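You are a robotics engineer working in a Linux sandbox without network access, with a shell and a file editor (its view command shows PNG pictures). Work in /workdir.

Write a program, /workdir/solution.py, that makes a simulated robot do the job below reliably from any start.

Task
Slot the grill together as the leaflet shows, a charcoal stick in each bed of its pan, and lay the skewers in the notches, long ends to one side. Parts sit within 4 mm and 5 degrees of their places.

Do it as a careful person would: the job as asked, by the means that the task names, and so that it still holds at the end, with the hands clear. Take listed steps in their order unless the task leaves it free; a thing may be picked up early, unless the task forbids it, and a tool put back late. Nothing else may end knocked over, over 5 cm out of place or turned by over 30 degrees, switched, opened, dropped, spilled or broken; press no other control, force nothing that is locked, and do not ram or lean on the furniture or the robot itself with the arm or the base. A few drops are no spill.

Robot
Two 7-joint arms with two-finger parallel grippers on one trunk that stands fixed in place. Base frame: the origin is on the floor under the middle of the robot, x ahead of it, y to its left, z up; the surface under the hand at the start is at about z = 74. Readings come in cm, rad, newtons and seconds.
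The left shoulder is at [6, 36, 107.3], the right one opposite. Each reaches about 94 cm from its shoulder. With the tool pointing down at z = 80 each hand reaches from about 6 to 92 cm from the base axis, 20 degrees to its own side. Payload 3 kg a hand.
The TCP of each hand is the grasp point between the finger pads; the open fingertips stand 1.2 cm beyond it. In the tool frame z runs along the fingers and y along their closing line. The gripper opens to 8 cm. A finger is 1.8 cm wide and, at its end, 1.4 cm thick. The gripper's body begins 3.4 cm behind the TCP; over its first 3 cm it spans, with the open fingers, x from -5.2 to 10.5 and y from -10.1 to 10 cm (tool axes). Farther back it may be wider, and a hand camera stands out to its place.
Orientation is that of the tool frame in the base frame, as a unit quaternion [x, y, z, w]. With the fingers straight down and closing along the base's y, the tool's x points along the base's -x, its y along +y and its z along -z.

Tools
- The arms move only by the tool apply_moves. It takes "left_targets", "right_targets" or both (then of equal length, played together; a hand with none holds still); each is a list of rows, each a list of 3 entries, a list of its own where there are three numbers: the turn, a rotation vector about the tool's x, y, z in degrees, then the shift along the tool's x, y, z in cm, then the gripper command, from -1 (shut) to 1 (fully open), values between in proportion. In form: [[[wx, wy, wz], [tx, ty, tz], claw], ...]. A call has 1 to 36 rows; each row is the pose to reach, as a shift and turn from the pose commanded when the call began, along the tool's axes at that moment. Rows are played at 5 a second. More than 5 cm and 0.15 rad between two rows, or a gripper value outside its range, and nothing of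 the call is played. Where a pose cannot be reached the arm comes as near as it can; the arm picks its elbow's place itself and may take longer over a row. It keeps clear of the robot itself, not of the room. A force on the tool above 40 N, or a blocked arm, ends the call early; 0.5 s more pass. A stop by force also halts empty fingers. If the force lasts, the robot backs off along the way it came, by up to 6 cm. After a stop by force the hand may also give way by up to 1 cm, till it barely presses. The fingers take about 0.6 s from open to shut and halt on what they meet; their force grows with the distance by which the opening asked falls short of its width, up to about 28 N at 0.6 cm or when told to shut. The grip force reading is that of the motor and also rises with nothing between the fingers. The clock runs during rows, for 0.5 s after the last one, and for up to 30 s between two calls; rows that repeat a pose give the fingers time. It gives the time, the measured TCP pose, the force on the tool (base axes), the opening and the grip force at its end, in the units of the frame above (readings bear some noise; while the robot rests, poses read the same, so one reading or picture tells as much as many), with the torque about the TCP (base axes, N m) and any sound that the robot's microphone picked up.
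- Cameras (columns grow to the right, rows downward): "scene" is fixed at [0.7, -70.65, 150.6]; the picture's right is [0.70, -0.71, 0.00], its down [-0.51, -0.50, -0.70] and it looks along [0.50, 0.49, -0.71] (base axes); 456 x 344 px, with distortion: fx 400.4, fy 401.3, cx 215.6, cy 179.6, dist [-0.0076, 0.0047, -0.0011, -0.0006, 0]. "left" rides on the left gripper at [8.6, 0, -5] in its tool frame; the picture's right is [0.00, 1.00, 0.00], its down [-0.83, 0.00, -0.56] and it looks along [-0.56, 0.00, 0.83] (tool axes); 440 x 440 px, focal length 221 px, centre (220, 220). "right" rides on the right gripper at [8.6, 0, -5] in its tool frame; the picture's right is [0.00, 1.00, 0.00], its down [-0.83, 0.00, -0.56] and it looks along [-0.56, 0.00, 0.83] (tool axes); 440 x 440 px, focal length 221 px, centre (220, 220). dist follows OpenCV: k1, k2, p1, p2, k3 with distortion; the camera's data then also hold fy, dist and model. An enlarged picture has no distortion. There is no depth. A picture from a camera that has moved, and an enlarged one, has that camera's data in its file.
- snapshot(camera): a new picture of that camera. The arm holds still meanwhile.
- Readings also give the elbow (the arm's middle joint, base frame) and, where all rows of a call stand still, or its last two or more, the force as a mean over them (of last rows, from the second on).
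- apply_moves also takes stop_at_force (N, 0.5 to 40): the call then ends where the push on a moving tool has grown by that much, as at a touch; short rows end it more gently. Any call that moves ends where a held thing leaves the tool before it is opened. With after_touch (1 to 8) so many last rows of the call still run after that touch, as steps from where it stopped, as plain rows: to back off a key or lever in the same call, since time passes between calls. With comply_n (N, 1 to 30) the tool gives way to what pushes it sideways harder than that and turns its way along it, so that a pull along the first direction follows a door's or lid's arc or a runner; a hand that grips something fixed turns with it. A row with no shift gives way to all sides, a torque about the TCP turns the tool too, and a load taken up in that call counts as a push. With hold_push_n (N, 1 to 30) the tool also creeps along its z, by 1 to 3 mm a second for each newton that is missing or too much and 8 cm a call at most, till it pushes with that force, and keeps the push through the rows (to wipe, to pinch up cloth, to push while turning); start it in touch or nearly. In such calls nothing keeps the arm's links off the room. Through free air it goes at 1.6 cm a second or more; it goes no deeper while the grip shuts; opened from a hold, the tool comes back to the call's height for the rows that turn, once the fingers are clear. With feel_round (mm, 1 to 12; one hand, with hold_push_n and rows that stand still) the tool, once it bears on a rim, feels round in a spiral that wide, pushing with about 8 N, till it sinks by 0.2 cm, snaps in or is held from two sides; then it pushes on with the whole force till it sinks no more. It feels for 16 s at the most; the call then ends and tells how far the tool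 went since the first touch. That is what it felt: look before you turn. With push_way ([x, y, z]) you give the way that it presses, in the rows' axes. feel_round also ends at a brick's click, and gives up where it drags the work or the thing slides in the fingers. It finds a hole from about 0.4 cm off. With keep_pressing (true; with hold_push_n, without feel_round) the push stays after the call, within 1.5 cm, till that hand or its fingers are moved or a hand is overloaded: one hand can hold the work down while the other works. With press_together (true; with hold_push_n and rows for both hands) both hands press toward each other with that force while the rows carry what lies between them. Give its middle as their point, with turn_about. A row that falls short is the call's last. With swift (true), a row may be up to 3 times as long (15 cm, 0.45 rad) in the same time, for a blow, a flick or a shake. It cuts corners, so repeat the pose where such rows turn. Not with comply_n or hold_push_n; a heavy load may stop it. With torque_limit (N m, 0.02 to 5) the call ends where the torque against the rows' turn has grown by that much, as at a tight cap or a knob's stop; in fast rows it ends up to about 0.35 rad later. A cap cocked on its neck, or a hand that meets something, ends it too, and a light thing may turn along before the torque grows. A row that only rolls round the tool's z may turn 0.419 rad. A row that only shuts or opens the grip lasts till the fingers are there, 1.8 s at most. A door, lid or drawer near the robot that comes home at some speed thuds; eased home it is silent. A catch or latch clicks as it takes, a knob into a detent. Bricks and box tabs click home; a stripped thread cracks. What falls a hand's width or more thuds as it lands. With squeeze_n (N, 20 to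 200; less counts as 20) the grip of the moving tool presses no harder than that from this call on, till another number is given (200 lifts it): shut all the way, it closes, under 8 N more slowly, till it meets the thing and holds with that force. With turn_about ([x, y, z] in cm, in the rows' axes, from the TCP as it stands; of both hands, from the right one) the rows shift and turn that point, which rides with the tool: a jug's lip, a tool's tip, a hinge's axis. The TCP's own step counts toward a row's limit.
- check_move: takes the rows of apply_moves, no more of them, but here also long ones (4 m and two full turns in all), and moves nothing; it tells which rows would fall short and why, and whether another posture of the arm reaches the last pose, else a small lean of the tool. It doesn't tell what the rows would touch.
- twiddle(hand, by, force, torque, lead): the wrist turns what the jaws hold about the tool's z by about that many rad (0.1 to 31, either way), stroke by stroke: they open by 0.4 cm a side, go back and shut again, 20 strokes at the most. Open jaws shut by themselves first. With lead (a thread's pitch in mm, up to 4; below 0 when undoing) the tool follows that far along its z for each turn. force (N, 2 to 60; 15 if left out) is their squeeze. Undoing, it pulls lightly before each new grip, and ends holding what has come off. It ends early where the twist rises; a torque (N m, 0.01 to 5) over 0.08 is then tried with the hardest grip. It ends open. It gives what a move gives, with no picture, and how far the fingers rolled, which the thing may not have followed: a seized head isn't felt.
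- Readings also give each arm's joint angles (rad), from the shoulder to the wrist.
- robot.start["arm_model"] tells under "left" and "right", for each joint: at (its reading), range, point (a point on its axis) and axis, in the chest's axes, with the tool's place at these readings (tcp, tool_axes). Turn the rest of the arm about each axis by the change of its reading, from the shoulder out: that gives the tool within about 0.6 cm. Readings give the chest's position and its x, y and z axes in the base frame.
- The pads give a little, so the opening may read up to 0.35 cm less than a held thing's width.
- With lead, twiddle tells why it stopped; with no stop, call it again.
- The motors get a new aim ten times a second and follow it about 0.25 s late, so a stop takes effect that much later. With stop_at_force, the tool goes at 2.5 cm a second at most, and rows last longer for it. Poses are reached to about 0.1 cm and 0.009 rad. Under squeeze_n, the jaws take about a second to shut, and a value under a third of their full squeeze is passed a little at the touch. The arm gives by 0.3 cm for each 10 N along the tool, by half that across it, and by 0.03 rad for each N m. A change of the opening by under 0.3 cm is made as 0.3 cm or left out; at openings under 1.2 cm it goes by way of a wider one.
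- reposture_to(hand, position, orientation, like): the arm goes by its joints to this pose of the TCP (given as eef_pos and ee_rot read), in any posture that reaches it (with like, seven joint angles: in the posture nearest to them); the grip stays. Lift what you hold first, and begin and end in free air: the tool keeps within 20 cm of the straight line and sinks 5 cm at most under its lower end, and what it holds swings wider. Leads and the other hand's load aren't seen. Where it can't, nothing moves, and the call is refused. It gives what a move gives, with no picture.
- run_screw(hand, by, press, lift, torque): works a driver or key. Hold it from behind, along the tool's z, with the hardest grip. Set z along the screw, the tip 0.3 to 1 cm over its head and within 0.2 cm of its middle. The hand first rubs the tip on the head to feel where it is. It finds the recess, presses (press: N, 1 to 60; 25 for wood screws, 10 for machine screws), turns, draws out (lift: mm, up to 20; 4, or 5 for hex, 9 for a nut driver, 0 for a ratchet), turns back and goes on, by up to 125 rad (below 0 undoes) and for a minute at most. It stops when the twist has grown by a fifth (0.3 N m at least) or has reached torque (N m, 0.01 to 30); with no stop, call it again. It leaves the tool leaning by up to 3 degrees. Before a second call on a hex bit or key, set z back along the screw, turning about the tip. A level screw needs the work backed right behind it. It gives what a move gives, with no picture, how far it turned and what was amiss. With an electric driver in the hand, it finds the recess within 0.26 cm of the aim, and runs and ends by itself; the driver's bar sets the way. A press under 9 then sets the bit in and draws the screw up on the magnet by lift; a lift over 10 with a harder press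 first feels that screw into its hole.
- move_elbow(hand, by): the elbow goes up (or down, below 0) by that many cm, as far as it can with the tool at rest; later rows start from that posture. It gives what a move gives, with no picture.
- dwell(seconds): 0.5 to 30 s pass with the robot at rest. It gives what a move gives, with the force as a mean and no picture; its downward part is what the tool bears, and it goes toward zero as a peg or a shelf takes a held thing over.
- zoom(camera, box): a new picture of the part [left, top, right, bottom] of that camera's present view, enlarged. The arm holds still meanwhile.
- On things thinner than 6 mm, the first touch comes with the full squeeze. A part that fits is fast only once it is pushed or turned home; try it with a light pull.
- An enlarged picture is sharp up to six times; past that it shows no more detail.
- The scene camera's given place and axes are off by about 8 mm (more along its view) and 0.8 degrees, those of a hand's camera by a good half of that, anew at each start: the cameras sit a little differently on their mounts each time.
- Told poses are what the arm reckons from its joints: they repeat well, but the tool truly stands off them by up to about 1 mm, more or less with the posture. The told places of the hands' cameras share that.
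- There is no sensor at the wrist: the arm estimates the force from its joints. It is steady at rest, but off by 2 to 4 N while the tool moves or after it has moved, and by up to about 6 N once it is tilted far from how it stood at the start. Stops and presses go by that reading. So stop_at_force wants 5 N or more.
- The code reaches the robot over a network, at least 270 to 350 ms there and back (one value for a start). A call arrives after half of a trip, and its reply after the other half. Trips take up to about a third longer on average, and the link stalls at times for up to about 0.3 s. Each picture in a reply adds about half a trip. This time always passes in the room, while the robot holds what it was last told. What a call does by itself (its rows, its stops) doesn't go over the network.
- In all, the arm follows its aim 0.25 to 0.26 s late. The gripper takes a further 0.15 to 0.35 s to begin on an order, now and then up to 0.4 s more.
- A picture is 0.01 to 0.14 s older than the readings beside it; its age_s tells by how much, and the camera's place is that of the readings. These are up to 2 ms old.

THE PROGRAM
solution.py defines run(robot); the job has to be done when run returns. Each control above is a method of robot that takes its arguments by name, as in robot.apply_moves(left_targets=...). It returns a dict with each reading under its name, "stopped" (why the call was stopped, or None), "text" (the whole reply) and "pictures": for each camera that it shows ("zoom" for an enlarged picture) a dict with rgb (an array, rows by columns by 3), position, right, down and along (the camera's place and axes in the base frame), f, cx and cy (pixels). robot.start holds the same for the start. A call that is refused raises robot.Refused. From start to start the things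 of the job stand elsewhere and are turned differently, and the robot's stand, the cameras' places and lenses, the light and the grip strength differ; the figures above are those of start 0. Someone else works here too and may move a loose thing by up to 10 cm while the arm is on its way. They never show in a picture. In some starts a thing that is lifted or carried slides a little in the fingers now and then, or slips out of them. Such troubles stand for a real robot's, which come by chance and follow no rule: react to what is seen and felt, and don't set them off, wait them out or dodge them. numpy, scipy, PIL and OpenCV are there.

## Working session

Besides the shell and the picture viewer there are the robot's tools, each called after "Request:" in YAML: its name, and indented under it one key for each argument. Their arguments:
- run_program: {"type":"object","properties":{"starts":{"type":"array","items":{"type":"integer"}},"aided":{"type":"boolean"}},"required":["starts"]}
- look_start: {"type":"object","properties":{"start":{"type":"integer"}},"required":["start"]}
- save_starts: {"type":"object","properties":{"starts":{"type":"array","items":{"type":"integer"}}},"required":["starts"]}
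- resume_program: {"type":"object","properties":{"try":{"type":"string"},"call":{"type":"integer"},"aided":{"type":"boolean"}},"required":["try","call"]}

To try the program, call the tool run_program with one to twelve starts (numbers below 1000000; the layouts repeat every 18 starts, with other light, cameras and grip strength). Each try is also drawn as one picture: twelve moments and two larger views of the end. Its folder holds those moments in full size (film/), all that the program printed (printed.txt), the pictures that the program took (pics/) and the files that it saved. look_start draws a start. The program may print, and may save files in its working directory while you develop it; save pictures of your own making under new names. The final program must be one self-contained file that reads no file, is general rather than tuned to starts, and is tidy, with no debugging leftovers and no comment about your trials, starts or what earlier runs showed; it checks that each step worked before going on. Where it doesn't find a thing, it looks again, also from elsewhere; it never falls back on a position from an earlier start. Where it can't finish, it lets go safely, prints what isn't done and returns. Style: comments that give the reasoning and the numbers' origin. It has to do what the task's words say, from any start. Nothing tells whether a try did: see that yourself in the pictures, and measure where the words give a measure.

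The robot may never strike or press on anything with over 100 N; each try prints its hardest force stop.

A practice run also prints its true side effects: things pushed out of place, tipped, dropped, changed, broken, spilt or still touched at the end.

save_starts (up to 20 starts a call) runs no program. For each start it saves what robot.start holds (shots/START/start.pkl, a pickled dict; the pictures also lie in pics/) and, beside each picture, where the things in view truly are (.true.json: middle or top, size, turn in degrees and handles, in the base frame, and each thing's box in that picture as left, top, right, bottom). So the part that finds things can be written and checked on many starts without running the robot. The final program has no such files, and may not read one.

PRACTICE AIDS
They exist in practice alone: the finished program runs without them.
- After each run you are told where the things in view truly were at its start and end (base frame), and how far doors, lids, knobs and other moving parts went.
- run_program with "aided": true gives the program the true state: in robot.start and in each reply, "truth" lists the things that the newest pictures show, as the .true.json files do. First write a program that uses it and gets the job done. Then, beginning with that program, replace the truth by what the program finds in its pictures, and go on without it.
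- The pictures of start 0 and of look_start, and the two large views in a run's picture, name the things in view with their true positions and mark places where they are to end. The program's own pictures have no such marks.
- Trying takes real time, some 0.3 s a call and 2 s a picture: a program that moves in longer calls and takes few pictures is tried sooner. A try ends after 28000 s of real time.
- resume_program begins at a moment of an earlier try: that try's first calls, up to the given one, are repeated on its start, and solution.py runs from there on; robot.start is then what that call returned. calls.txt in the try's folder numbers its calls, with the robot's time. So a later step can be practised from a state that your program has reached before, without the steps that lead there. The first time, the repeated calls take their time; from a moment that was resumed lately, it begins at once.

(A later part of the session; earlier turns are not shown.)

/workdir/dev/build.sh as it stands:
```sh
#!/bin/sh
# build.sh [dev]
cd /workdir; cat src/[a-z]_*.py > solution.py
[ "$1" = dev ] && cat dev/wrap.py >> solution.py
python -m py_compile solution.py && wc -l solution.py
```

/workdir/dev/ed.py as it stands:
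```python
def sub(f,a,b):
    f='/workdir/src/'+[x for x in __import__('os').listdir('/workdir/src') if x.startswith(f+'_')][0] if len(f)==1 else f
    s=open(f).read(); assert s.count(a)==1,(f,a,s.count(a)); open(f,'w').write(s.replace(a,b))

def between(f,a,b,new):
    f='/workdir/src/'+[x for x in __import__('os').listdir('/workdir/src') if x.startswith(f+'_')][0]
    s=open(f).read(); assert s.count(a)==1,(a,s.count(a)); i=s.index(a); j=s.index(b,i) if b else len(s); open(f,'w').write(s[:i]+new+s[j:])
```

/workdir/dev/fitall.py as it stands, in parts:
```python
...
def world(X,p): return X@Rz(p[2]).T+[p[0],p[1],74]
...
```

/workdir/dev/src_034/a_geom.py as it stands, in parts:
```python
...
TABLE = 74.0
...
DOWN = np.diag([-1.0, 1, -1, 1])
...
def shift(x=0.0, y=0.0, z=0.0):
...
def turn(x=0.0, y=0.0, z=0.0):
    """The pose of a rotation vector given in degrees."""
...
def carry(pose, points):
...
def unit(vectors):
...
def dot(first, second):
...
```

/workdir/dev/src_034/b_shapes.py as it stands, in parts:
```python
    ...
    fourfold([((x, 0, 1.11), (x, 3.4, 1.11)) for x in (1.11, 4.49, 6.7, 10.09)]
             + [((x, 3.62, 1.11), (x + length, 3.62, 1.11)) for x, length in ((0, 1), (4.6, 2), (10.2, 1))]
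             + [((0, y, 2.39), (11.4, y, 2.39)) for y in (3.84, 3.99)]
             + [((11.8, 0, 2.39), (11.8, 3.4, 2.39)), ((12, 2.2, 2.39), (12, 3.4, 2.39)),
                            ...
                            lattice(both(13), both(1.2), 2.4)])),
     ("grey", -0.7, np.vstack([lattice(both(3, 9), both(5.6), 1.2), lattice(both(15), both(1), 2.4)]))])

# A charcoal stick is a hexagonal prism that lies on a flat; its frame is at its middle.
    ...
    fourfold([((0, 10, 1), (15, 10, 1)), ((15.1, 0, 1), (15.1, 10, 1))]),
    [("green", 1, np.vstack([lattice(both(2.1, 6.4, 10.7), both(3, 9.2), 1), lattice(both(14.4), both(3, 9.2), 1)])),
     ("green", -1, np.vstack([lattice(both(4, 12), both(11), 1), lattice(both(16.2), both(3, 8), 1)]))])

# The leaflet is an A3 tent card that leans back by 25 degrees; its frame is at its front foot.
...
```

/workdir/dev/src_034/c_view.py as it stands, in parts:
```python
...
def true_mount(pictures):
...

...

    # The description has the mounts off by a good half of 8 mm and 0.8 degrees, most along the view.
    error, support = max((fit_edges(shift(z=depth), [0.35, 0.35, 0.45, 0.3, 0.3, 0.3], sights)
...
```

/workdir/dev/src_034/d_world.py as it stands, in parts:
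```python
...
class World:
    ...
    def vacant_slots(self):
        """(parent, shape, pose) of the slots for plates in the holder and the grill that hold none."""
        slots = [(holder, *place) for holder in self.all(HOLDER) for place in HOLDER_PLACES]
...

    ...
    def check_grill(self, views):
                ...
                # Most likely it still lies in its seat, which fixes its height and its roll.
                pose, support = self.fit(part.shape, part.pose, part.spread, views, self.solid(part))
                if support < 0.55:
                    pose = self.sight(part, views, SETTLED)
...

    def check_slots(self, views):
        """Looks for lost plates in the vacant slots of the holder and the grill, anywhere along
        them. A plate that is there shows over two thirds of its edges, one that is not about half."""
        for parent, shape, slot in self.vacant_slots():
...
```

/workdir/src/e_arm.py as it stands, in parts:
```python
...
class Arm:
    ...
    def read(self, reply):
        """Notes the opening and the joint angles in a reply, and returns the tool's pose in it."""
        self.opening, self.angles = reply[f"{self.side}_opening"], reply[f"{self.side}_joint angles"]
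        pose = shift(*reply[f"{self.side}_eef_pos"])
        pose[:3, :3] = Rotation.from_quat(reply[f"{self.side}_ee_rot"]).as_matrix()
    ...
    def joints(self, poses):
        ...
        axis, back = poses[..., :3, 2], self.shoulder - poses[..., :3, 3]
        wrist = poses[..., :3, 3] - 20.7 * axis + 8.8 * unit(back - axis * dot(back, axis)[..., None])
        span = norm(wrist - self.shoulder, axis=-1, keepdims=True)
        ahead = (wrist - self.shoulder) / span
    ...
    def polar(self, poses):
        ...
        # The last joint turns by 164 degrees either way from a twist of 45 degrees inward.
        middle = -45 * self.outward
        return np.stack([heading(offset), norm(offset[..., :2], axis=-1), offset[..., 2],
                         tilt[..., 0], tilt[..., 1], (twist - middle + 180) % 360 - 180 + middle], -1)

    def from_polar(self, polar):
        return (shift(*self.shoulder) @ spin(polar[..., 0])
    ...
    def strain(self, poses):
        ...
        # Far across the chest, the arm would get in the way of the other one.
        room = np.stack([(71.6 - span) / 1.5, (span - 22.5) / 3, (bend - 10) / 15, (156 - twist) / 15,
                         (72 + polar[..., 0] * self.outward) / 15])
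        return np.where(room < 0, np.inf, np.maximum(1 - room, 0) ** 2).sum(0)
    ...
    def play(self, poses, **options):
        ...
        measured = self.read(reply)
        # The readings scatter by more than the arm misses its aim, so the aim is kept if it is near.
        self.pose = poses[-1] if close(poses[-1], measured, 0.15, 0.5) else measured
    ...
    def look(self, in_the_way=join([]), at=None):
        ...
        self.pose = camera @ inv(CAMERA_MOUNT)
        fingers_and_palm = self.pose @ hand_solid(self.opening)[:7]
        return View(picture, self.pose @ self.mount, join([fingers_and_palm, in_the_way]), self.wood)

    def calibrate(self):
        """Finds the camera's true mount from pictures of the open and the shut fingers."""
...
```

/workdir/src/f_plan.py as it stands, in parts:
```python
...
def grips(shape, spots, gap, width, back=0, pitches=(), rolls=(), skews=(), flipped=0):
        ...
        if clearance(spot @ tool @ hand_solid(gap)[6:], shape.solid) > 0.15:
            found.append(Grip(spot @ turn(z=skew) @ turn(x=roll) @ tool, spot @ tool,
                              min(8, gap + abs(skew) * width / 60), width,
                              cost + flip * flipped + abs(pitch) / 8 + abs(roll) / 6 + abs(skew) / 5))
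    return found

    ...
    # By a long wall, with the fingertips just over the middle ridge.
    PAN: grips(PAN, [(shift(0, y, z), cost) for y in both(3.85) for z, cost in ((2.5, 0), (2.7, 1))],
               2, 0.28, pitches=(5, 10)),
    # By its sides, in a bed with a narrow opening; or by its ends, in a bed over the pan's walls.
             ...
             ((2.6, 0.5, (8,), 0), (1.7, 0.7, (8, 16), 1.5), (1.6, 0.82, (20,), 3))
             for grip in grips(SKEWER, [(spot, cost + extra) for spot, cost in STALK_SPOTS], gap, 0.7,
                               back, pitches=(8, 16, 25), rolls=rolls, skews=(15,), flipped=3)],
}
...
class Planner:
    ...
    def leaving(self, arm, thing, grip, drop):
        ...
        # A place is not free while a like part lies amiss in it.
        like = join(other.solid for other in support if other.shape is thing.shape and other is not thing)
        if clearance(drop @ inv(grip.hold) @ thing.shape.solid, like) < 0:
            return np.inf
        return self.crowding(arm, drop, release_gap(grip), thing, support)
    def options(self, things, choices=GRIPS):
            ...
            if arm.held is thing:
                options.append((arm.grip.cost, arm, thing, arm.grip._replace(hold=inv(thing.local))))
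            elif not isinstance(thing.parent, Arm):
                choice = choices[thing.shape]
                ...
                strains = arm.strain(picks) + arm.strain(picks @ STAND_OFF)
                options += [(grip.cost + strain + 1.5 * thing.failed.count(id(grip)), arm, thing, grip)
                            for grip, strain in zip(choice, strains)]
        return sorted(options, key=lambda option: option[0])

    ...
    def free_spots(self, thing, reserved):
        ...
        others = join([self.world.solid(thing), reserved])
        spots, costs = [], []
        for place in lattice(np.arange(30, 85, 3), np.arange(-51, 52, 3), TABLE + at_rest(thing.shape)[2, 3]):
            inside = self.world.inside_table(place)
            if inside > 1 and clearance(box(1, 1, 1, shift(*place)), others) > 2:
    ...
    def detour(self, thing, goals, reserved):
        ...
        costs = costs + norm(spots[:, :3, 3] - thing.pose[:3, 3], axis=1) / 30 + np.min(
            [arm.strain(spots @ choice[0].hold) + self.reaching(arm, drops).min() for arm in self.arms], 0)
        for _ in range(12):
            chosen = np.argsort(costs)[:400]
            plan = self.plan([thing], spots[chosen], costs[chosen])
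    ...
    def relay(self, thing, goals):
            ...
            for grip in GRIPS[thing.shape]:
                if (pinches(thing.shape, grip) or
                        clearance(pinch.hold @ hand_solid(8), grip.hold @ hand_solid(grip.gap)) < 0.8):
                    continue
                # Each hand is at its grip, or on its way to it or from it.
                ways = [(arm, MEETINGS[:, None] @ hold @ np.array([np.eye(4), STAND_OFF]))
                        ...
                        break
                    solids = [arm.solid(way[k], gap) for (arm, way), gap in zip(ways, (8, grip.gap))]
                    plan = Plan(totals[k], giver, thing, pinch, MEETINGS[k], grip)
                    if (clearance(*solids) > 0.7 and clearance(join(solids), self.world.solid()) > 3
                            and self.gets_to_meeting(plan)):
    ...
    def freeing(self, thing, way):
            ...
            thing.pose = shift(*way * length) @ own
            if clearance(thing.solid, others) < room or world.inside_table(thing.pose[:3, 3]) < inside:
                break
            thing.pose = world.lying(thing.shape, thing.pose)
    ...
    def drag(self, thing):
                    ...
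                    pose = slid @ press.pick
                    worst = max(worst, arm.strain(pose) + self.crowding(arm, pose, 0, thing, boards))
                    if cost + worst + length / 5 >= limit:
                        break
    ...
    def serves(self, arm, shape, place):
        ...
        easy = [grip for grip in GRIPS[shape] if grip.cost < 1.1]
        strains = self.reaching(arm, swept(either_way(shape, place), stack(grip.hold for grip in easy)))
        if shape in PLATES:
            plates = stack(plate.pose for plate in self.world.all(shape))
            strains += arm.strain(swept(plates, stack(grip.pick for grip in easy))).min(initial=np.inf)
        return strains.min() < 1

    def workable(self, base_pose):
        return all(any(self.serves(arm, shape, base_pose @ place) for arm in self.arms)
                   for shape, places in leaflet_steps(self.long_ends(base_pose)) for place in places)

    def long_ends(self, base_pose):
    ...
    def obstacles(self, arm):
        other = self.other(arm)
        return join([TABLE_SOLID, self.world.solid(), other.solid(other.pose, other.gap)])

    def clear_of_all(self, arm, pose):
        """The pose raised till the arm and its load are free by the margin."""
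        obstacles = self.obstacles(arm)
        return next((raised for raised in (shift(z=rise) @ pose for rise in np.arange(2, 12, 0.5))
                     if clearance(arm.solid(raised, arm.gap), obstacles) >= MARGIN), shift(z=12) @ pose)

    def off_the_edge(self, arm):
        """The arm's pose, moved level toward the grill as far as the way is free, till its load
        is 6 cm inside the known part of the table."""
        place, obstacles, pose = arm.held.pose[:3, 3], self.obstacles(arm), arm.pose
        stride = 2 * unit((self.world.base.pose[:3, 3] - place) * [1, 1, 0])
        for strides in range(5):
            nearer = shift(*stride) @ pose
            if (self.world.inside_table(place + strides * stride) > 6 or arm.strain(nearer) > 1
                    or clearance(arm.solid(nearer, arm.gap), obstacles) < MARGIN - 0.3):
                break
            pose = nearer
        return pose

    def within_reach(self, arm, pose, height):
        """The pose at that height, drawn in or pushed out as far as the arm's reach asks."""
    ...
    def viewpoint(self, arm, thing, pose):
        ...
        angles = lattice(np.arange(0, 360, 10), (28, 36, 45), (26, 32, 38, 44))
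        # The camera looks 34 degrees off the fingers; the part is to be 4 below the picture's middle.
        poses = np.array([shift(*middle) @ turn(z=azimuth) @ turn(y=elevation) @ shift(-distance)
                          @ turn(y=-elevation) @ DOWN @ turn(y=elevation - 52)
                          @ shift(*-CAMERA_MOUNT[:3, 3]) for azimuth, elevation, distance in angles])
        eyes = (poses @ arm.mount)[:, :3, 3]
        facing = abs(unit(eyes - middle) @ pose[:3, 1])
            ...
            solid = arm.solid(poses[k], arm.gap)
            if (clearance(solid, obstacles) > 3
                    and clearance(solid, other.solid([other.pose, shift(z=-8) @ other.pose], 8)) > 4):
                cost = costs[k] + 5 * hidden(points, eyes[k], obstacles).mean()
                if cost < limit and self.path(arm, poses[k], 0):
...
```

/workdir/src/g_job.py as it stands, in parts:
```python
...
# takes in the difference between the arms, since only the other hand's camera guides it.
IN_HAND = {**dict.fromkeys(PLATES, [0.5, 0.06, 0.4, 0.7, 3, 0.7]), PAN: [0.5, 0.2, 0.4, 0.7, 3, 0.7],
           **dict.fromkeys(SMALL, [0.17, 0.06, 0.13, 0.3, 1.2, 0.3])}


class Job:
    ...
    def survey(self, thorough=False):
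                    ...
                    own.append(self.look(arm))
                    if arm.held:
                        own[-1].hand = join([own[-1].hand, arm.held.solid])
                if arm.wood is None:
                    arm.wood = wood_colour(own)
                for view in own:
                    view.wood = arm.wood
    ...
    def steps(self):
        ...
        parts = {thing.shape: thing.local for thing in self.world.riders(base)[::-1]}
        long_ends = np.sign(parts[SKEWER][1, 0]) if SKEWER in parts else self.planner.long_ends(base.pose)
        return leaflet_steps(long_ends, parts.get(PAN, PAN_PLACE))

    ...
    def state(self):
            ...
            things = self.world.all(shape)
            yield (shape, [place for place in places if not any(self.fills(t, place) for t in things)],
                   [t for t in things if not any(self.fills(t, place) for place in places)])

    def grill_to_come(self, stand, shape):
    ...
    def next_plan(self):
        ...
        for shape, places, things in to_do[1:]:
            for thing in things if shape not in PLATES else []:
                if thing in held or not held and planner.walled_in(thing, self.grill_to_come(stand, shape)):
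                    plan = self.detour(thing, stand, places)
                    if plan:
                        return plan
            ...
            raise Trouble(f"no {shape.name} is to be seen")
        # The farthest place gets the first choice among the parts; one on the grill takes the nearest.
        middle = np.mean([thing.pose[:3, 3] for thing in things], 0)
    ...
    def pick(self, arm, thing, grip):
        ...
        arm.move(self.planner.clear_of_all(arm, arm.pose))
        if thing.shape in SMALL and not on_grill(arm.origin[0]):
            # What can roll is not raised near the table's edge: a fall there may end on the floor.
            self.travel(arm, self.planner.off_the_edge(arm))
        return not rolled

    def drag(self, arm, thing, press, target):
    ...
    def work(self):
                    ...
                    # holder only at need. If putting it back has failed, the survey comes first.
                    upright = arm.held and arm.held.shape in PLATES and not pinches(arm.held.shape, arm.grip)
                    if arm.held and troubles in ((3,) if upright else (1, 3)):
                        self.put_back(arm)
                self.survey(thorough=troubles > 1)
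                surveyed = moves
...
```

```bash
cd /workdir && python - <<'E'
exec(open('/workdir/dev/ed.py').read())
between('f','    def off_the_edge','    def within_reach','''    def off_the_edge(self, arm):
        """The arm's pose moved level toward the grill till its load is 6 cm inside the known part
        of the table, or as far as the way is free; None if there is no need or no way."""
        place, obstacles, found = arm.held.pose[:3, 3], self.obstacles(arm), None
        way = unit((self.world.base.pose[:3, 3] - place) * [1, 1, 0])
        for gone in range(0, 10, 2):
            pose = shift(*way * (gone + 2)) @ arm.pose
            if (self.world.inside_table(place + way * gone) > 6 or np.isinf(arm.strain(pose))
                    or clearance(arm.solid(pose, arm.gap), obstacles) < MARGIN - 0.3):
                break
            found = pose
        return found

''')
sub('g','''        if thing.shape in SMALL and not on_grill(arm.origin[0]):
            # What can roll is not raised near the table's edge: a fall there may end on the floor.
            self.travel(arm, self.planner.off_the_edge(arm))
''','''        # What can roll is not raised near the table's edge: a fall there may end on the floor.
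        if thing.shape in SMALL and (inward := self.planner.off_the_edge(arm)) is not None:
            arm.move(inward)
''')
# long lines
sub('b','''             + [((x, 3.62, 1.11), (x + length, 3.62, 1.11)) for x, length in ((0, 1), (4.6, 2), (10.2, 1))]
''','''             + [((a, 3.62, 1.11), (b, 3.62, 1.11)) for a, b in ((0, 1), (4.6, 6.6), (10.2, 11.2))]
''')
sub('b','''np.vstack([lattice(both(3, 9), both(5.6), 1.2), lattice(both(15), both(1), 2.4)]))])''','''np.vstack([lattice(both(3, 9), both(5.6), 1.2),
                               lattice(both(15), both(1), 2.4)]))])''')
sub('b','''np.vstack([lattice(both(2.1, 6.4, 10.7), both(3, 9.2), 1), lattice(both(14.4), both(3, 9.2), 1)])),''','''lattice(both(2.1, 6.4, 10.7, 14.4), both(3, 9.2), 1)),''')
sub('b','''np.vstack([lattice(both(4, 12), both(11), 1), lattice(both(16.2), both(3, 8), 1)]))])''','''np.vstack([lattice(both(4, 12), both(11), 1),
                              lattice(both(16.2), both(3, 8), 1)]))])''')
sub('c','''    # The description has the mounts off by a good half of 8 mm and 0.8 degrees, most along the view.''','''    # By the description, the mounts are off by some 5 mm and 0.5 degrees, most along the view.''')
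sub('d','''"""(parent, shape, pose) of the slots for plates in the holder and the grill that hold none."""''','''"""(parent, shape, pose) of the empty slots for plates in the holder and the grill."""''')
sub('d','''                pose, support = self.fit(part.shape, part.pose, part.spread, views, self.solid(part))
''','''                others = self.solid(part)
                pose, support = self.fit(part.shape, part.pose, part.spread, views, others)
''')
sub('d','''        them. A plate that is there shows over two thirds of its edges, one that is not about half."""''','''        them. A plate that is there shows over two thirds of its edges; by chance, half may fit."""''')
sub('e','''        self.opening, self.angles = reply[f"{self.side}_opening"], reply[f"{self.side}_joint angles"]
''','''        self.opening = reply[f"{self.side}_opening"]
        self.angles = reply[f"{self.side}_joint angles"]
''')
sub('e','''        wrist = poses[..., :3, 3] - 20.7 * axis + 8.8 * unit(back - axis * dot(back, axis)[..., None])
''','''        beside = unit(back - axis * dot(back, axis)[..., None])
        wrist = poses[..., :3, 3] - 20.7 * axis + 8.8 * beside
''')
sub('e','''        middle = -45 * self.outward
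        return np.stack([heading(offset), norm(offset[..., :2], axis=-1), offset[..., 2],
                         tilt[..., 0], tilt[..., 1], (twist - middle + 180) % 360 - 180 + middle], -1)
''','''        middle = -45 * self.outward
        twist = (twist - middle + 180) % 360 - 180 + middle
        return np.stack([heading(offset), norm(offset[..., :2], axis=-1), offset[..., 2],
                         tilt[..., 0], tilt[..., 1], twist], -1)
''')
sub('e','''(bend - 10) / 15, (156 - twist) / 15,
                         (72 + polar''','''(bend - 10) / 15,
                         (156 - twist) / 15, (72 + polar''')
sub('e','''# The readings scatter by more than the arm misses its aim, so the aim is kept if it is near.''','''# The readings scatter by more than the arm misses its aim, so a near aim is kept.''')
sub('e','''        fingers_and_palm = self.pose @ hand_solid(self.opening)[:7]
        return View(picture, self.pose @ self.mount, join([fingers_and_palm, in_the_way]), self.wood)
''','''        fingers_and_palm = self.pose @ hand_solid(self.opening)[:7]
        cover = join([fingers_and_palm, in_the_way])
        return View(picture, self.pose @ self.mount, cover, self.wood)
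''')
sub('f','''            found.append(Grip(spot @ turn(z=skew) @ turn(x=roll) @ tool, spot @ tool,
                              min(8, gap + abs(skew) * width / 60), width,
                              cost + flip * flipped + abs(pitch) / 8 + abs(roll) / 6 + abs(skew) / 5))
''','''            awkward = flip * flipped + abs(pitch) / 8 + abs(roll) / 6 + abs(skew) / 5
            found.append(Grip(spot @ turn(z=skew) @ turn(x=roll) @ tool, spot @ tool,
                              min(8, gap + abs(skew) * width / 60), width, cost + awkward))
''')
sub('f','''    PAN: grips(PAN, [(shift(0, y, z), cost) for y in both(3.85) for z, cost in ((2.5, 0), (2.7, 1))],
               2, 0.28, pitches=(5, 10)),''','''    PAN: grips(PAN, [(shift(0, y, z), cost) for y in both(3.85)
                     for z, cost in ((2.5, 0), (2.7, 1))], 2, 0.28, pitches=(5, 10)),''')
sub('f','''             for grip in grips(SKEWER, [(spot, cost + extra) for spot, cost in STALK_SPOTS], gap, 0.7,
                               back, pitches=(8, 16, 25), rolls=rolls, skews=(15,), flipped=3)],''','''             for grip in grips(SKEWER, [(spot, cost + extra) for spot, cost in STALK_SPOTS], gap,
                               0.7, back, pitches=(8, 16, 25), rolls=rolls, skews=(15,), flipped=3)],''')
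sub('f','''        like = join(other.solid for other in support if other.shape is thing.shape and other is not thing)
''','''        like = join(other.solid for other in support
                    if other.shape is thing.shape and other is not thing)
''')
sub('f','''                options.append((arm.grip.cost, arm, thing, arm.grip._replace(hold=inv(thing.local))))
''','''                grip = arm.grip._replace(hold=inv(thing.local))
                options.append((grip.cost, arm, thing, grip))
''')
sub('f','''                options += [(grip.cost + strain + 1.5 * thing.failed.count(id(grip)), arm, thing, grip)
                            for grip, strain in zip(choice, strains)]
''','''                costs = strains + [grip.cost + 1.5 * thing.failed.count(id(grip)) for grip in choice]
                options += [(cost, arm, thing, grip) for cost, grip in zip(costs, choice)]
''')
sub('f','''        spots, costs = [], []
        for place in lattice(np.arange(30, 85, 3), np.arange(-51, 52, 3), TABLE + at_rest(thing.shape)[2, 3]):
''','''        height = TABLE + at_rest(thing.shape)[2, 3]
        spots, costs = [], []
        for place in lattice(np.arange(30, 85, 3), np.arange(-51, 52, 3), height):
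''')
sub('f','''            [arm.strain(spots @ choice[0].hold) + self.reaching(arm, drops).min() for arm in self.arms], 0)
''','''            [arm.strain(spots @ choice[0].hold) + self.reaching(arm, drops).min()
             for arm in self.arms], 0)
''')
sub('f','''                if (pinches(thing.shape, grip) or
                        clearance(pinch.hold @ hand_solid(8), grip.hold @ hand_solid(grip.gap)) < 0.8):
                    continue
''','''                hands = pinch.hold @ hand_solid(8), grip.hold @ hand_solid(grip.gap)
                if pinches(thing.shape, grip) or clearance(*hands) < 0.8:
                    continue
''')
sub('f','''                    solids = [arm.solid(way[k], gap) for (arm, way), gap in zip(ways, (8, grip.gap))]
''','''                    solids = [arm.solid(way[k], gap)
                              for (arm, way), gap in zip(ways, (8, grip.gap))]
''')
sub('f','''            if clearance(thing.solid, others) < room or world.inside_table(thing.pose[:3, 3]) < inside:
''','''            if (clearance(thing.solid, others) < room
                    or world.inside_table(thing.pose[:3, 3]) < inside):
''')
sub('f','''                    worst = max(worst, arm.strain(pose) + self.crowding(arm, pose, 0, thing, boards))
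''','''                    crowding = self.crowding(arm, pose, 0, thing, boards)
                    worst = max(worst, arm.strain(pose) + crowding)
''')
sub('f','''        strains = self.reaching(arm, swept(either_way(shape, place), stack(grip.hold for grip in easy)))
        if shape in PLATES:
            plates = stack(plate.pose for plate in self.world.all(shape))
            strains += arm.strain(swept(plates, stack(grip.pick for grip in easy))).min(initial=np.inf)
''','''        holds = stack(grip.hold for grip in easy)
        strains = self.reaching(arm, swept(either_way(shape, place), holds))
        if shape in PLATES:
            plates = stack(plate.pose for plate in self.world.all(shape))
            strains += arm.strain(swept(plates, holds)).min(initial=np.inf)
''')
sub('f','''        return all(any(self.serves(arm, shape, base_pose @ place) for arm in self.arms)
                   for shape, places in leaflet_steps(self.long_ends(base_pose)) for place in places)
''','''        steps = leaflet_steps(self.long_ends(base_pose))
        return all(any(self.serves(arm, shape, base_pose @ place) for arm in self.arms)
                   for shape, places in steps for place in places)
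''')
sub('f','''        return next((raised for raised in (shift(z=rise) @ pose for rise in np.arange(2, 12, 0.5))
                     if clearance(arm.solid(raised, arm.gap), obstacles) >= MARGIN), shift(z=12) @ pose)
''','''        for rise in np.arange(2, 12.5, 0.5):
            raised = shift(z=rise) @ pose
            if clearance(arm.solid(raised, arm.gap), obstacles) >= MARGIN:
                break
        return raised
''')
sub('f','''        # The camera looks 34 degrees off the fingers; the part is to be 4 below the picture's middle.
        poses = np.array([shift(*middle) @ turn(z=azimuth) @ turn(y=elevation) @ shift(-distance)
                          @ turn(y=-elevation) @ DOWN @ turn(y=elevation - 52)
                          @ shift(*-CAMERA_MOUNT[:3, 3]) for azimuth, elevation, distance in angles])
''','''        # The camera looks 34 degrees off the fingers, and here 4 degrees over the part.
        poses = stack(shift(*middle) @ turn(z=azimuth) @ turn(y=elevation) @ shift(-distance)
                      @ turn(y=-elevation) @ DOWN @ turn(y=elevation - 52)
                      @ shift(*-CAMERA_MOUNT[:3, 3]) for azimuth, elevation, distance in angles)
''')
sub('f','''        other = self.other(arm)
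        points = carry(pose, thing.shape.edges[::8, :3])
''','''        other = self.other(arm)
        working = other.solid([other.pose, shift(z=-8) @ other.pose], 8)
        points = carry(pose, thing.shape.edges[::8, :3])
''')
sub('f','''            if (clearance(solid, obstacles) > 3
                    and clearance(solid, other.solid([other.pose, shift(z=-8) @ other.pose], 8)) > 4):
''','''            if clearance(solid, obstacles) > 3 and clearance(solid, working) > 4:
''')
sub('g','''IN_HAND = {**dict.fromkeys(PLATES, [0.5, 0.06, 0.4, 0.7, 3, 0.7]), PAN: [0.5, 0.2, 0.4, 0.7, 3, 0.7],
''','''IN_HAND = {**dict.fromkeys(PLATES, [0.5, 0.06, 0.4, 0.7, 3, 0.7]),
           PAN: [0.5, 0.2, 0.4, 0.7, 3, 0.7],
''')
sub('g','''        long_ends = np.sign(parts[SKEWER][1, 0]) if SKEWER in parts else self.planner.long_ends(base.pose)
''','''        long_ends = (np.sign(parts[SKEWER][1, 0]) if SKEWER in parts
                     else self.planner.long_ends(base.pose))
''')
sub('g','''            yield (shape, [place for place in places if not any(self.fills(t, place) for t in things)],
                   [t for t in things if not any(self.fills(t, place) for place in places)])
''','''            yield (shape, [p for p in places if not any(self.fills(t, p) for t in things)],
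                   [t for t in things if not any(self.fills(t, p) for p in places)])
''')
sub('g','''            for thing in things if shape not in PLATES else []:
                if thing in held or not held and planner.walled_in(thing, self.grill_to_come(stand, shape)):
''','''            for thing in things if shape not in PLATES else []:
                room = self.grill_to_come(stand, shape)
                if thing in held or not held and planner.walled_in(thing, room):
''')
sub('g','''# The farthest place gets the first choice among the parts; one on the grill takes the nearest.''','''# The farthest place gets the first choice; a part on the grill takes the nearest place.''')
sub('g','''                    upright = arm.held and arm.held.shape in PLATES and not pinches(arm.held.shape, arm.grip)
                    if arm.held and troubles in ((3,) if upright else (1, 3)):
                        self.put_back(arm)
''','''                    if arm.held:
                        upright = arm.held.shape in PLATES and not pinches(arm.held.shape, arm.grip)
                        if troubles == 3 or troubles == 1 and not upright:
                            self.put_back(arm)
''')
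E
awk 'length>100{print FILENAME":"FNR": "$0}' src/*.py | cut -c5-; dev/build.sh dev; head -30 dev/dry.py
```

```text
f_plan.py:81:                                0.7, back, pitches=(8, 16, 25), rolls=rolls, skews=(15,), flipped=3)],
f_plan.py:190:                 costs = strains + [grip.cost + 1.5 * thing.failed.count(id(grip)) for grip in choice]
2131 solution.py
import sys
exec(open('/workdir/dev/core.py').read())
SH={s.name:s for s in (BASE,END_PLATE,SIDE_PLATE,PAN,STICK,SKEWER,HOLDER,TRAY,LEAFLET)}
class Fake:
    class Refused(Exception): pass
    def __init__(s,k):
        s.start=pickle.load(open(f'/workdir/shots/{k}/start.pkl','rb')); s.st=dict(s.start); s.P={}; s.n=0; s.rows=0; s.job=None
        for h in ('left','right'):
            T=shift(*s.st[h+'_eef_pos']); T[:3,:3]=Rotation.from_quat(s.st[h+'_ee_rot']).as_matrix(); s.P[h]=T
    def apply_moves(s,stop_at_force=None,squeeze_n=None,**kw):
        (key,rows),=kw.items(); h=key[:-8]; assert len(rows)<=36,len(rows); s.n+=1; s.rows+=len(rows)
        prev=s.P[h]; arm=s.job.arms[h=='right']
        for w,t,c in rows:
            T=s.P[h]@steps_to_poses(list(t)+list(w)); assert close(prev,T,5,8.59),step_between(prev,T); prev=T; assert -1<=c<=1
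            sp=norm(arm.joints(T)[0]-arm.shoulder)
            if not 21.3<sp<71.9: print('   SPAN',h,sp,T[:3,3])
        s.P[h]=T; s.st[h+'_eef_pos']=list(T[:3,3]); s.st[h+'_ee_rot']=list(Rotation.from_matrix(T[:3,:3]).as_quat())
        s.st[h+'_opening']=max(4*(c+1),s.width if c==-1 else 0); return dict(s.st)
def load_world(k,W):
    L=pickle.load(open(f'/workdir/dev/w{k}.pkl','rb')); holder=None
    if k==11:
        L=[e for e in L if not(e[0]=='charcoal stick')]+[(s.name,p) for s,p in true_things(k) if s is STICK]
    for n,p in L:
        t=Thing(SH[n],p); W.things.append(t)
        if n==HOLDER.name: holder=t
        if SH[n] in PLATES: t.attach(holder)
        W.footholds=np.vstack([W.footholds,carry(p,t.shape.corners*(t.shape is not SKEWER))[:,:2]],dtype=np.float32)
def dry(k,verbose,mod=None):
    R=Fake(k); J=Job(R); R.job=J; R.width=0; load_world(k,J.world)
    if mod: mod(J)
```

```bash
cd /workdir && python - <<'E'
exec(open('/workdir/dev/ed.py').read())
sub('f','''             for grip in grips(SKEWER, [(spot, cost + extra) for spot, cost in STALK_SPOTS], gap,
                               0.7, back, pitches=(8, 16, 25), rolls=rolls, skews=(15,), flipped=3)],''','''             for grip in grips(SKEWER, [(spot, cost + extra) for spot, cost in STALK_SPOTS],
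                               gap, 0.7, back, (8, 16, 25), rolls, skews=(15,), flipped=3)],''')
sub('f','''                costs = strains + [grip.cost + 1.5 * thing.failed.count(id(grip)) for grip in choice]
                options += [(cost, arm, thing, grip) for cost, grip in zip(costs, choice)]
''','''                costs = [grip.cost + 1.5 * thing.failed.count(id(grip)) for grip in choice]
                options += [(cost, arm, thing, grip) for cost, grip in zip(costs + strains, choice)]
''')
E
awk 'length>100{print FILENAME":"FNR": "$0}' src/*.py | cut -c5-; dev/build.sh dev; sed -n 30,80p dev/dry.py; time python dev/dry.py q 0 4 8 10 2>&1 | tail -20 | cut -c1-220
```

```text
2131 solution.py
    if mod: mod(J)
    J.survey=lambda *a,**k:[J.park(a) for a in J.arms]; J.look=lambda *a,**k:None; J.watch=lambda *a:None; J.world.measure=lambda *a:None
    J.find_grill=J.find_load=lambda *a:None
    np_=J.next_plan; out=[]
    def nxt():
        t=time.time(); r=np_()
        if r:
            R.width=r.grip.width; seat=on_grill(r.target@r.grip.hold)
            out.append('%s%s%s%.0f'%(r.arm.side[0].upper(),{'base':'B','end plate':'e','side plate':'s','pan':'p','charcoal stick':'c','skewer':'k'}[r.thing.shape.name],'' if seat else '>',r.cost))
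            if verbose or not seat: print('  ',out[-1],r.thing.pose[:2,3],'%.0f'%heading(r.thing.pose[:3,0]),'->',r.target[:2,3],'%.0f'%heading(r.target[:3,0]),'at',r.grip.pick[:3,3],'axis',r.grip.pick[:3,2],'%.1fs'%(time.time()-t))
        return r
    J.next_plan=nxt; t=time.time(); J.work(); J.finish()
    print(k,' '.join(out),'calls',R.n,'rows',R.rows,'%.0fs'%(time.time()-t),flush=True)
if __name__=='__main__':
    for k in map(int,sys.argv[2:]): dry(k,sys.argv[1]=='v')
   Rk>6 [ 56.58 -33.29] 180 -> [ 60. -36.] 180 at [6.3 0.  0.7] axis [ 0.  0. -1.] 5.8s
   Rk>4 [ 60. -36.] 180 -> [36.  3.] -150 at [6.3 0.  0.5] axis [ 0.  0. -1.] 4.6s
   Lc>3 [53.51 23.91] 162 -> [60. 27.] 180 at [ 0.  -0.8  0.4] axis [ 0.  0. -1.] 8.5s
   Rc>7 [32.   13.21] -79 -> [ 39. -12.] -120 at [-0.   -0.14  0.38] axis [ 0.    0.34 -0.94] 3.1s
The grill is built and laid.
0 Rk>6 Rk>4 Re0 Re0 Lp0 Lc0 Lc1 Lc>3 Lc6 Rc>7 Lc0 Rs0 Rs0 Rk0 Rk0 Rk1 Rk0 Rk0 Rk1 Rk1 calls 323 rows 3174 38s
   Lk>2 [ 46.89 -23.49] -7 -> [72. 12.] 0 at [6.3 0.  0.5] axis [ 0.  0. -1.] 1.2s
The grill is built and laid.
4 Lk>2 Re0 Re0 Lp0 Rc0 Lc0 Lc1 Lc6 Rs0 Ls0 Lk0 Rk0 Rk0 Rk1 Rk2 Rk0 Rk4 calls 278 rows 2760 15s
The grill is built and laid.
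8 Re1 Re0 Lp0 Rc0 Lc0 Rc0 Lc0 Rs0 Rs0 Rk0 Rk0 Rk1 Rk1 Rk0 Rk1 Rk5 calls 258 rows 2458 17s
   Rk>4 [ 80.51 -17.55] 99 -> [ 69. -30.] 0 at [7.5  0.07 0.5 ] axis [ 0.   -0.14 -0.99] 3.6s
The grill is built and laid.
10 Rk>4 Re0 Le0 Lp0 Rc0 Rc0 Lc0 Lc0 Ls0 Ls0 Rk0 Rk0 Rk1 Rk0 Rk1 Rk1 Rk0 calls 282 rows 2784 14s
real	1m28.069s
user	1m26.905s
sys	0m0.663s
```

```bash
cd /workdir && cp -r src dev/src_036
```

```text
(no output)
```

Request:
run_program:
  starts: [48,49,50,51,52,53]
  aided: true

```text
start 48: the program ran to its end; ended at 984 s after 396 calls; force stops 0; side effects: none; picture: runs/036_start48/film.png
truly, at the start (base frame, cm): grill base middle [55.5, 2.5, 76.0], turned -88.0 degrees; grill end plate middle [44.6, 30.2, 79.8], turned -92.0 degrees; notched side plate middle [45.0, 38.2, 78.6], turned -2.0 degrees; grill end plate middle [44.4, 26.2, 79.8], turned -92.0 degrees; notched side plate middle [44.8, 34.2, 78.6], turned -2.0 degrees; charcoal pan middle [39.9, 6.8, 75.2], turned -87.0 degrees; charcoal stick middle [36.1, 47.6, 75.5], turned -116.0 degrees; charcoal stick middle [73.6, 25.5, 75.5], turned 76.0 degrees; charcoal stick middle [52.7, 49.8, 75.5], turned 85.0 degrees; charcoal stick middle [68.6, 50.4, 75.5], turned 95.0 degrees; pork skewer middle [30.3, -29.6, 75.1], turned 4.0 degrees; pork skewer middle [41.9, -26.0, 76.1], turned -3.0 degrees; pork skewer middle [46.2, -26.3, 76.1], turned -3.0 degrees; pork skewer middle [50.5, -26.5, 76.1], turned -3.0 degrees; pork skewer middle [54.8, -26.7, 76.1], turned -3.0 degrees; pork skewer middle [59.1, -27.0, 76.1], turned -3.0 degrees
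truly, at the end (base frame, cm): grill base middle [55.5, 2.5, 76.0], turned -88.0 degrees; grill end plate middle [55.0, 15.0, 80.6], turned -88.0 degrees; notched side plate middle [51.0, 2.3, 84.4], turned -88.0 degrees; grill end plate middle [56.0, -9.9, 80.6], turned -88.0 degrees; notched side plate middle [60.0, 2.7, 84.4], turned -88.0 degrees; charcoal pan middle [55.6, 2.5, 81.7], turned -88.0 degrees; charcoal stick middle [55.3, 10.8, 82.4], turned -88.0 degrees; charcoal stick middle [55.9, -5.8, 82.4], turned 92.0 degrees; charcoal stick middle [55.5, 5.3, 82.4], turned 92.0 degrees; charcoal stick middle [55.7, -0.3, 82.4], turned 92.0 degrees; pork skewer middle [52.6, -4.4, 87.6], turned 92.0 degrees; pork skewer middle [52.2, 9.2, 87.6], turned -88.0 degrees; pork skewer middle [52.0, 12.6, 87.6], turned -88.0 degrees; pork skewer middle [52.5, -1.0, 87.6], turned -88.0 degrees; pork skewer middle [52.5, 2.4, 87.6], turned -88.0 degrees; pork skewer middle [52.3, 5.8, 87.6], turned -88.0 degrees
The grill is built and laid.
calls 396 time 983 cpu 70

start 49: the program ran to its end; ended at 1077 s after 420 calls; force stops 0; side effects: none; picture: runs/036_start49/film.png
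truly, at the start (base frame, cm): grill base middle [65.5, -15.0, 76.0], turned -90.0 degrees; grill end plate middle [60.0, 10.0, 79.8], turned -90.0 degrees; notched side plate middle [60.0, 18.0, 78.6], turned 0.0 degrees; grill end plate middle [60.0, 6.0, 79.8], turned -90.0 degrees; notched side plate middle [60.0, 14.0, 78.6], turned 0.0 degrees; charcoal pan middle [49.0, -15.0, 75.2], turned -90.0 degrees; charcoal stick middle [71.2, 5.2, 75.5], turned 12.0 degrees; charcoal stick middle [74.7, 32.0, 75.5], turned -116.0 degrees; charcoal stick middle [60.3, 32.9, 75.5], turned 77.0 degrees; pork skewer middle [40.1, -42.9, 75.1], turned 20.0 degrees; pork skewer middle [50.9, -45.1, 76.1], turned 0.0 degrees; pork skewer middle [55.2, -45.1, 76.1], turned 0.0 degrees; pork skewer middle [59.5, -45.1, 76.1], turned 0.0 degrees; pork skewer middle [63.8, -45.1, 76.1], turned 0.0 degrees; pork skewer middle [68.1, -45.1, 76.1], turned 0.0 degrees; pork skewer middle [72.4, -45.1, 76.1], turned 0.0 degrees
truly, at the end (base frame, cm): grill base middle [65.5, -15.0, 76.0], turned -90.0 degrees; grill end plate middle [65.4, -2.5, 80.6], turned -90.0 degrees; notched side plate middle [61.0, -15.0, 84.4], turned -90.0 degrees; grill end plate middle [65.5, -27.5, 80.6], turned -90.0 degrees; notched side plate middle [70.0, -14.9, 84.4], turned -90.0 degrees; charcoal pan middle [65.4, -15.0, 81.7], turned -90.0 degrees; charcoal stick middle [65.4, -23.3, 82.4], turned -90.0 degrees; charcoal stick middle [65.4, -17.8, 82.4], turned -90.0 degrees; charcoal stick middle [65.4, -6.7, 82.4], turned -90.0 degrees; charcoal stick middle [65.4, -12.2, 82.4], turned 90.0 degrees; pork skewer middle [62.3, -11.6, 87.6], turned 90.0 degrees; pork skewer middle [62.4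, -18.4, 87.6], turned -90.0 degrees; pork skewer middle [62.4, -15.0, 87.6], turned -90.0 degrees; pork skewer middle [62.5, -4.8, 87.6], turned -90.0 degrees; pork skewer middle [62.3, -8.2, 87.6], turned -90.0 degrees; pork skewer middle [62.4, -21.8, 87.6], turned -90.0 degrees
The grill is built and laid.
calls 420 time 1076 cpu 66

start 50: the program ran to its end; ended at 1307 s after 478 calls; force stops 0; side effects: none; picture: runs/036_start50/film.png
truly, at the start (base frame, cm): grill base middle [54.1, -11.2, 76.0], turned -91.0 degrees; grill end plate middle [49.0, 14.4, 79.8], turned -90.0 degrees; notched side plate middle [49.0, 22.4, 78.6], turned 0.0 degrees; grill end plate middle [49.0, 10.4, 79.8], turned -90.0 degrees; notched side plate middle [49.0, 18.4, 78.6], turned 0.0 degrees; charcoal pan middle [39.0, -9.7, 75.2], turned -89.0 degrees; charcoal stick middle [32.0, 33.7, 75.5], turned 89.0 degrees; charcoal stick middle [51.7, 34.6, 75.5], turned 47.0 degrees; charcoal stick middle [35.3, 12.6, 75.5], turned -146.0 degrees; charcoal stick middle [72.1, 27.1, 75.5], turned -33.0 degrees; pork skewer middle [35.0, -42.2, 76.1], turned 6.0 degrees; pork skewer middle [39.3, -41.8, 76.1], turned 6.0 degrees; pork skewer middle [43.6, -41.4, 76.1], turned 6.0 degrees; pork skewer middle [67.6, -28.5, 75.1], turned 176.0 degrees; pork skewer middle [51.9, -42.6, 76.1], turned 8.0 degrees; pork skewer middle [56.4, -40.1, 76.1], turned 6.0 degrees
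truly, at the end (base frame, cm): grill base middle [54.1, -11.2, 76.0], turned -91.0 degrees; grill end plate middle [54.5, 1.2, 80.6], turned -91.0 degrees; notched side plate middle [49.6, -11.2, 84.4], turned -91.0 degrees; grill end plate middle [53.8, -23.8, 80.6], turned -91.0 degrees; notched side plate middle [58.7, -11.3, 84.4], turned -92.0 degrees; charcoal pan middle [54.1, -11.2, 81.7], turned -92.0 degrees; charcoal stick middle [54.2, -8.5, 82.4], turned 88.0 degrees; charcoal stick middle [54.0, -14.0, 82.4], turned 88.0 degrees; charcoal stick middle [54.5, -3.0, 82.4], turned -92.0 degrees; charcoal stick middle [53.8, -19.7, 82.4], turned -92.0 degrees; pork skewer middle [50.8, -18.0, 87.6], turned -91.0 degrees; pork skewer middle [50.8, -14.6, 87.6], turned -91.0 degrees; pork skewer middle [51.0, -11.2, 87.6], turned -91.0 degrees; pork skewer middle [50.9, -21.4, 87.6], turned -91.0 degrees; pork skewer middle [51.3, -1.0, 87.6], turned -91.0 degrees; pork skewer middle [51.1, -7.8, 87.6], turned -91.0 degrees
#36 Trouble: the end plate slipped out of the fingers.
#88 Trouble: the end plate slipped out of the fingers.
The grill is built and laid.
calls 478 time 1306 cpu 166

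start 51: the program ran to its end; ended at 1195 s after 489 calls; force stops 0; side effects: none; picture: runs/036_start51/film.png
truly, at the start (base frame, cm): grill base middle [73.3, 1.8, 76.0], turned -94.0 degrees; grill end plate middle [67.6, 25.9, 79.8], turned -94.0 degrees; notched side plate middle [68.1, 33.9, 78.6], turned -4.0 degrees; grill end plate middle [67.3, 21.9, 79.8], turned -94.0 degrees; notched side plate middle [67.9, 29.9, 78.6], turned -4.0 degrees; charcoal pan middle [55.6, 0.4, 75.2], turned -106.0 degrees; charcoal stick middle [58.2, 43.8, 75.5], turned 65.0 degrees; charcoal stick middle [92.6, 18.0, 75.5], turned 123.0 degrees; charcoal stick middle [93.5, 36.2, 75.5], turned 133.0 degrees; charcoal stick middle [88.3, 47.8, 75.5], turned -2.0 degrees; pork skewer middle [54.9, -31.5, 76.1], turned -2.0 degrees; pork skewer middle [59.2, -31.7, 76.1], turned -2.0 degrees; pork skewer middle [63.5, -31.8, 76.1], turned -2.0 degrees; pork skewer middle [67.8, -32.0, 76.1], turned -2.0 degrees; pork skewer middle [72.1, -32.1, 76.1], turned -2.0 degrees; pork skewer middle [76.4, -32.3, 76.1], turned -2.0 degrees
truly, at the end (base frame, cm): grill base middle [73.3, 1.8, 76.0], turned -94.0 degrees; grill end plate middle [74.2, 14.3, 80.6], turned -94.0 degrees; notched side plate middle [68.8, 2.1, 84.4], turned -94.0 degrees; grill end plate middle [72.4, -10.7, 80.6], turned -94.0 degrees; notched side plate middle [77.8, 1.5, 84.4], turned -94.0 degrees; charcoal pan middle [73.2, 1.7, 81.7], turned -94.0 degrees; charcoal stick middle [73.1, -1.2, 82.4], turned 87.0 degrees; charcoal stick middle [72.6, -6.7, 82.4], turned -95.0 degrees; charcoal stick middle [73.8, 9.9, 82.4], turned 86.0 degrees; charcoal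 stick middle [73.4, 4.5, 82.4], turned -95.0 degrees; pork skewer middle [69.7, -4.7, 87.6], turned -94.0 degrees; pork skewer middle [70.1, 2.0, 87.6], turned -94.0 degrees; pork skewer middle [69.9, -1.3, 87.6], turned -94.0 degrees; pork skewer middle [70.4, 5.4, 87.6], turned -94.0 degrees; pork skewer middle [70.6, 8.8, 87.6], turned -94.0 degrees; pork skewer middle [70.8, 12.2, 87.6], turned -94.0 degrees
The grill is built and laid.
calls 489 time 1194 cpu 74

start 52: the program ran to its end; ended at 1072 s after 427 calls; force stops 0; side effects: none; picture: runs/036_start52/film.png
truly, at the start (base frame, cm): grill base middle [69.2, -6.7, 76.0], turned -88.0 degrees; grill end plate middle [56.8, 16.7, 79.8], turned -91.0 degrees; notched side plate middle [56.9, 24.7, 78.6], turned -1.0 degrees; grill end plate middle [56.8, 12.7, 79.8], turned -91.0 degrees; notched side plate middle [56.9, 20.7, 78.6], turned -1.0 degrees; charcoal pan middle [47.2, -7.7, 75.2], turned 97.0 degrees; charcoal stick middle [58.5, 36.0, 75.5], turned 73.0 degrees; charcoal stick middle [80.0, 32.8, 75.5], turned 97.0 degrees; charcoal stick middle [71.1, 33.6, 75.5], turned 45.0 degrees; charcoal stick middle [85.8, 3.5, 75.5], turned 86.0 degrees; pork skewer middle [40.6, -36.5, 75.3], turned 74.0 degrees; pork skewer middle [49.7, -39.2, 76.1], turned 9.0 degrees; pork skewer middle [53.9, -38.6, 76.1], turned 9.0 degrees; pork skewer middle [58.2, -37.9, 76.1], turned 9.0 degrees; pork skewer middle [62.4, -37.3, 76.1], turned 9.0 degrees; pork skewer middle [66.7, -36.7, 76.1], turned 9.0 degrees
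truly, at the end (base frame, cm): grill base middle [69.2, -6.7, 76.0], turned -88.0 degrees; grill end plate middle [68.9, 5.8, 80.6], turned -88.0 degrees; notched side plate middle [64.7, -6.8, 84.4], turned -88.0 degrees; grill end plate middle [69.6, -19.2, 80.6], turned -88.0 degrees; notched side plate middle [73.7, -6.6, 84.4], turned -89.0 degrees; charcoal pan middle [69.2, -6.9, 81.7], turned 92.0 degrees; charcoal stick middle [69.3, -9.7, 82.4], turned 91.0 degrees; charcoal stick middle [69.4, -15.0, 82.4], turned 92.0 degrees; charcoal stick middle [69.0, 1.3, 82.4], turned 92.0 degrees; charcoal stick middle [69.0, -4.2, 82.4], turned 92.0 degrees; pork skewer middle [66.3, -16.9, 87.6], turned -92.0 degrees; pork skewer middle [66.1, -6.7, 87.6], turned -89.0 degrees; pork skewer middle [66.0, -3.4, 87.6], turned -89.0 degrees; pork skewer middle [66.4, -13.5, 87.6], turned -89.0 degrees; pork skewer middle [66.2, -10.1, 87.6], turned -89.0 degrees; pork skewer middle [65.9, 0.0, 87.6], turned -89.0 degrees
The grill is built and laid.
calls 427 time 1072 cpu 60

start 53: the program ran to its end; ended at 990 s after 410 calls; force stops 0; side effects: none; picture: runs/036_start53/film.png
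truly, at the start (base frame, cm): grill base middle [74.2, -0.3, 76.0], turned -174.0 degrees; grill end plate middle [59.3, 19.4, 79.8], turned -89.0 degrees; notched side plate middle [59.1, 27.4, 78.6], turned 1.0 degrees; grill end plate middle [59.4, 15.4, 79.8], turned -89.0 degrees; notched side plate middle [59.2, 23.4, 78.6], turned 1.0 degrees; charcoal pan middle [62.3, -18.9, 75.2], turned 172.0 degrees; charcoal stick middle [64.8, 38.6, 75.5], turned 154.0 degrees; charcoal stick middle [47.9, -4.6, 75.5], turned -21.0 degrees; charcoal stick middle [84.5, 16.8, 75.5], turned 55.0 degrees; charcoal stick middle [72.4, 15.7, 75.5], turned 117.0 degrees; pork skewer middle [40.9, -41.2, 75.1], turned 13.0 degrees; pork skewer middle [51.1, -43.5, 76.1], turned -1.0 degrees; pork skewer middle [55.4, -43.6, 76.1], turned -1.0 degrees; pork skewer middle [59.7, -43.7, 76.1], turned -1.0 degrees; pork skewer middle [64.0, -43.8, 76.1], turned -1.0 degrees; pork skewer middle [68.3, -43.9, 76.1], turned -1.0 degrees
truly, at the end (base frame, cm): grill base middle [66.6, 2.8, 76.0], turned -173.0 degrees; grill end plate middle [54.2, 1.2, 80.6], turned -173.0 degrees; notched side plate middle [66.1, 7.1, 84.4], turned 7.0 degrees; grill end plate middle [79.1, 4.2, 80.6], turned -173.0 degrees; notched side plate middle [67.2, -1.7, 84.4], turned 7.0 degrees; charcoal pan middle [66.6, 2.7, 81.7], turned -173.0 degrees; charcoal stick middle [69.5, 3.0, 82.4], turned -174.0 degrees; charcoal stick middle [58.6, 1.7, 82.4], turned 6.0 degrees; charcoal stick middle [64.0, 2.3, 82.4], turned -174.0 degrees; charcoal stick middle [74.8, 3.7, 82.4], turned 6.0 degrees; pork skewer middle [56.9, -1.7, 87.6], turned 7.0 degrees; pork skewer middle [77.1, 0.7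, 87.6], turned 7.0 degrees; pork skewer middle [73.8, 0.4, 87.6], turned 7.0 degrees; pork skewer middle [70.4, -0.1, 87.6], turned 7.0 degrees; pork skewer middle [60.2, -1.2, 87.6], turned 7.0 degrees; pork skewer middle [63.6, -0.7, 87.6], turned 7.0 degrees
The grill is built and laid.
calls 410 time 990 cpu 71
```

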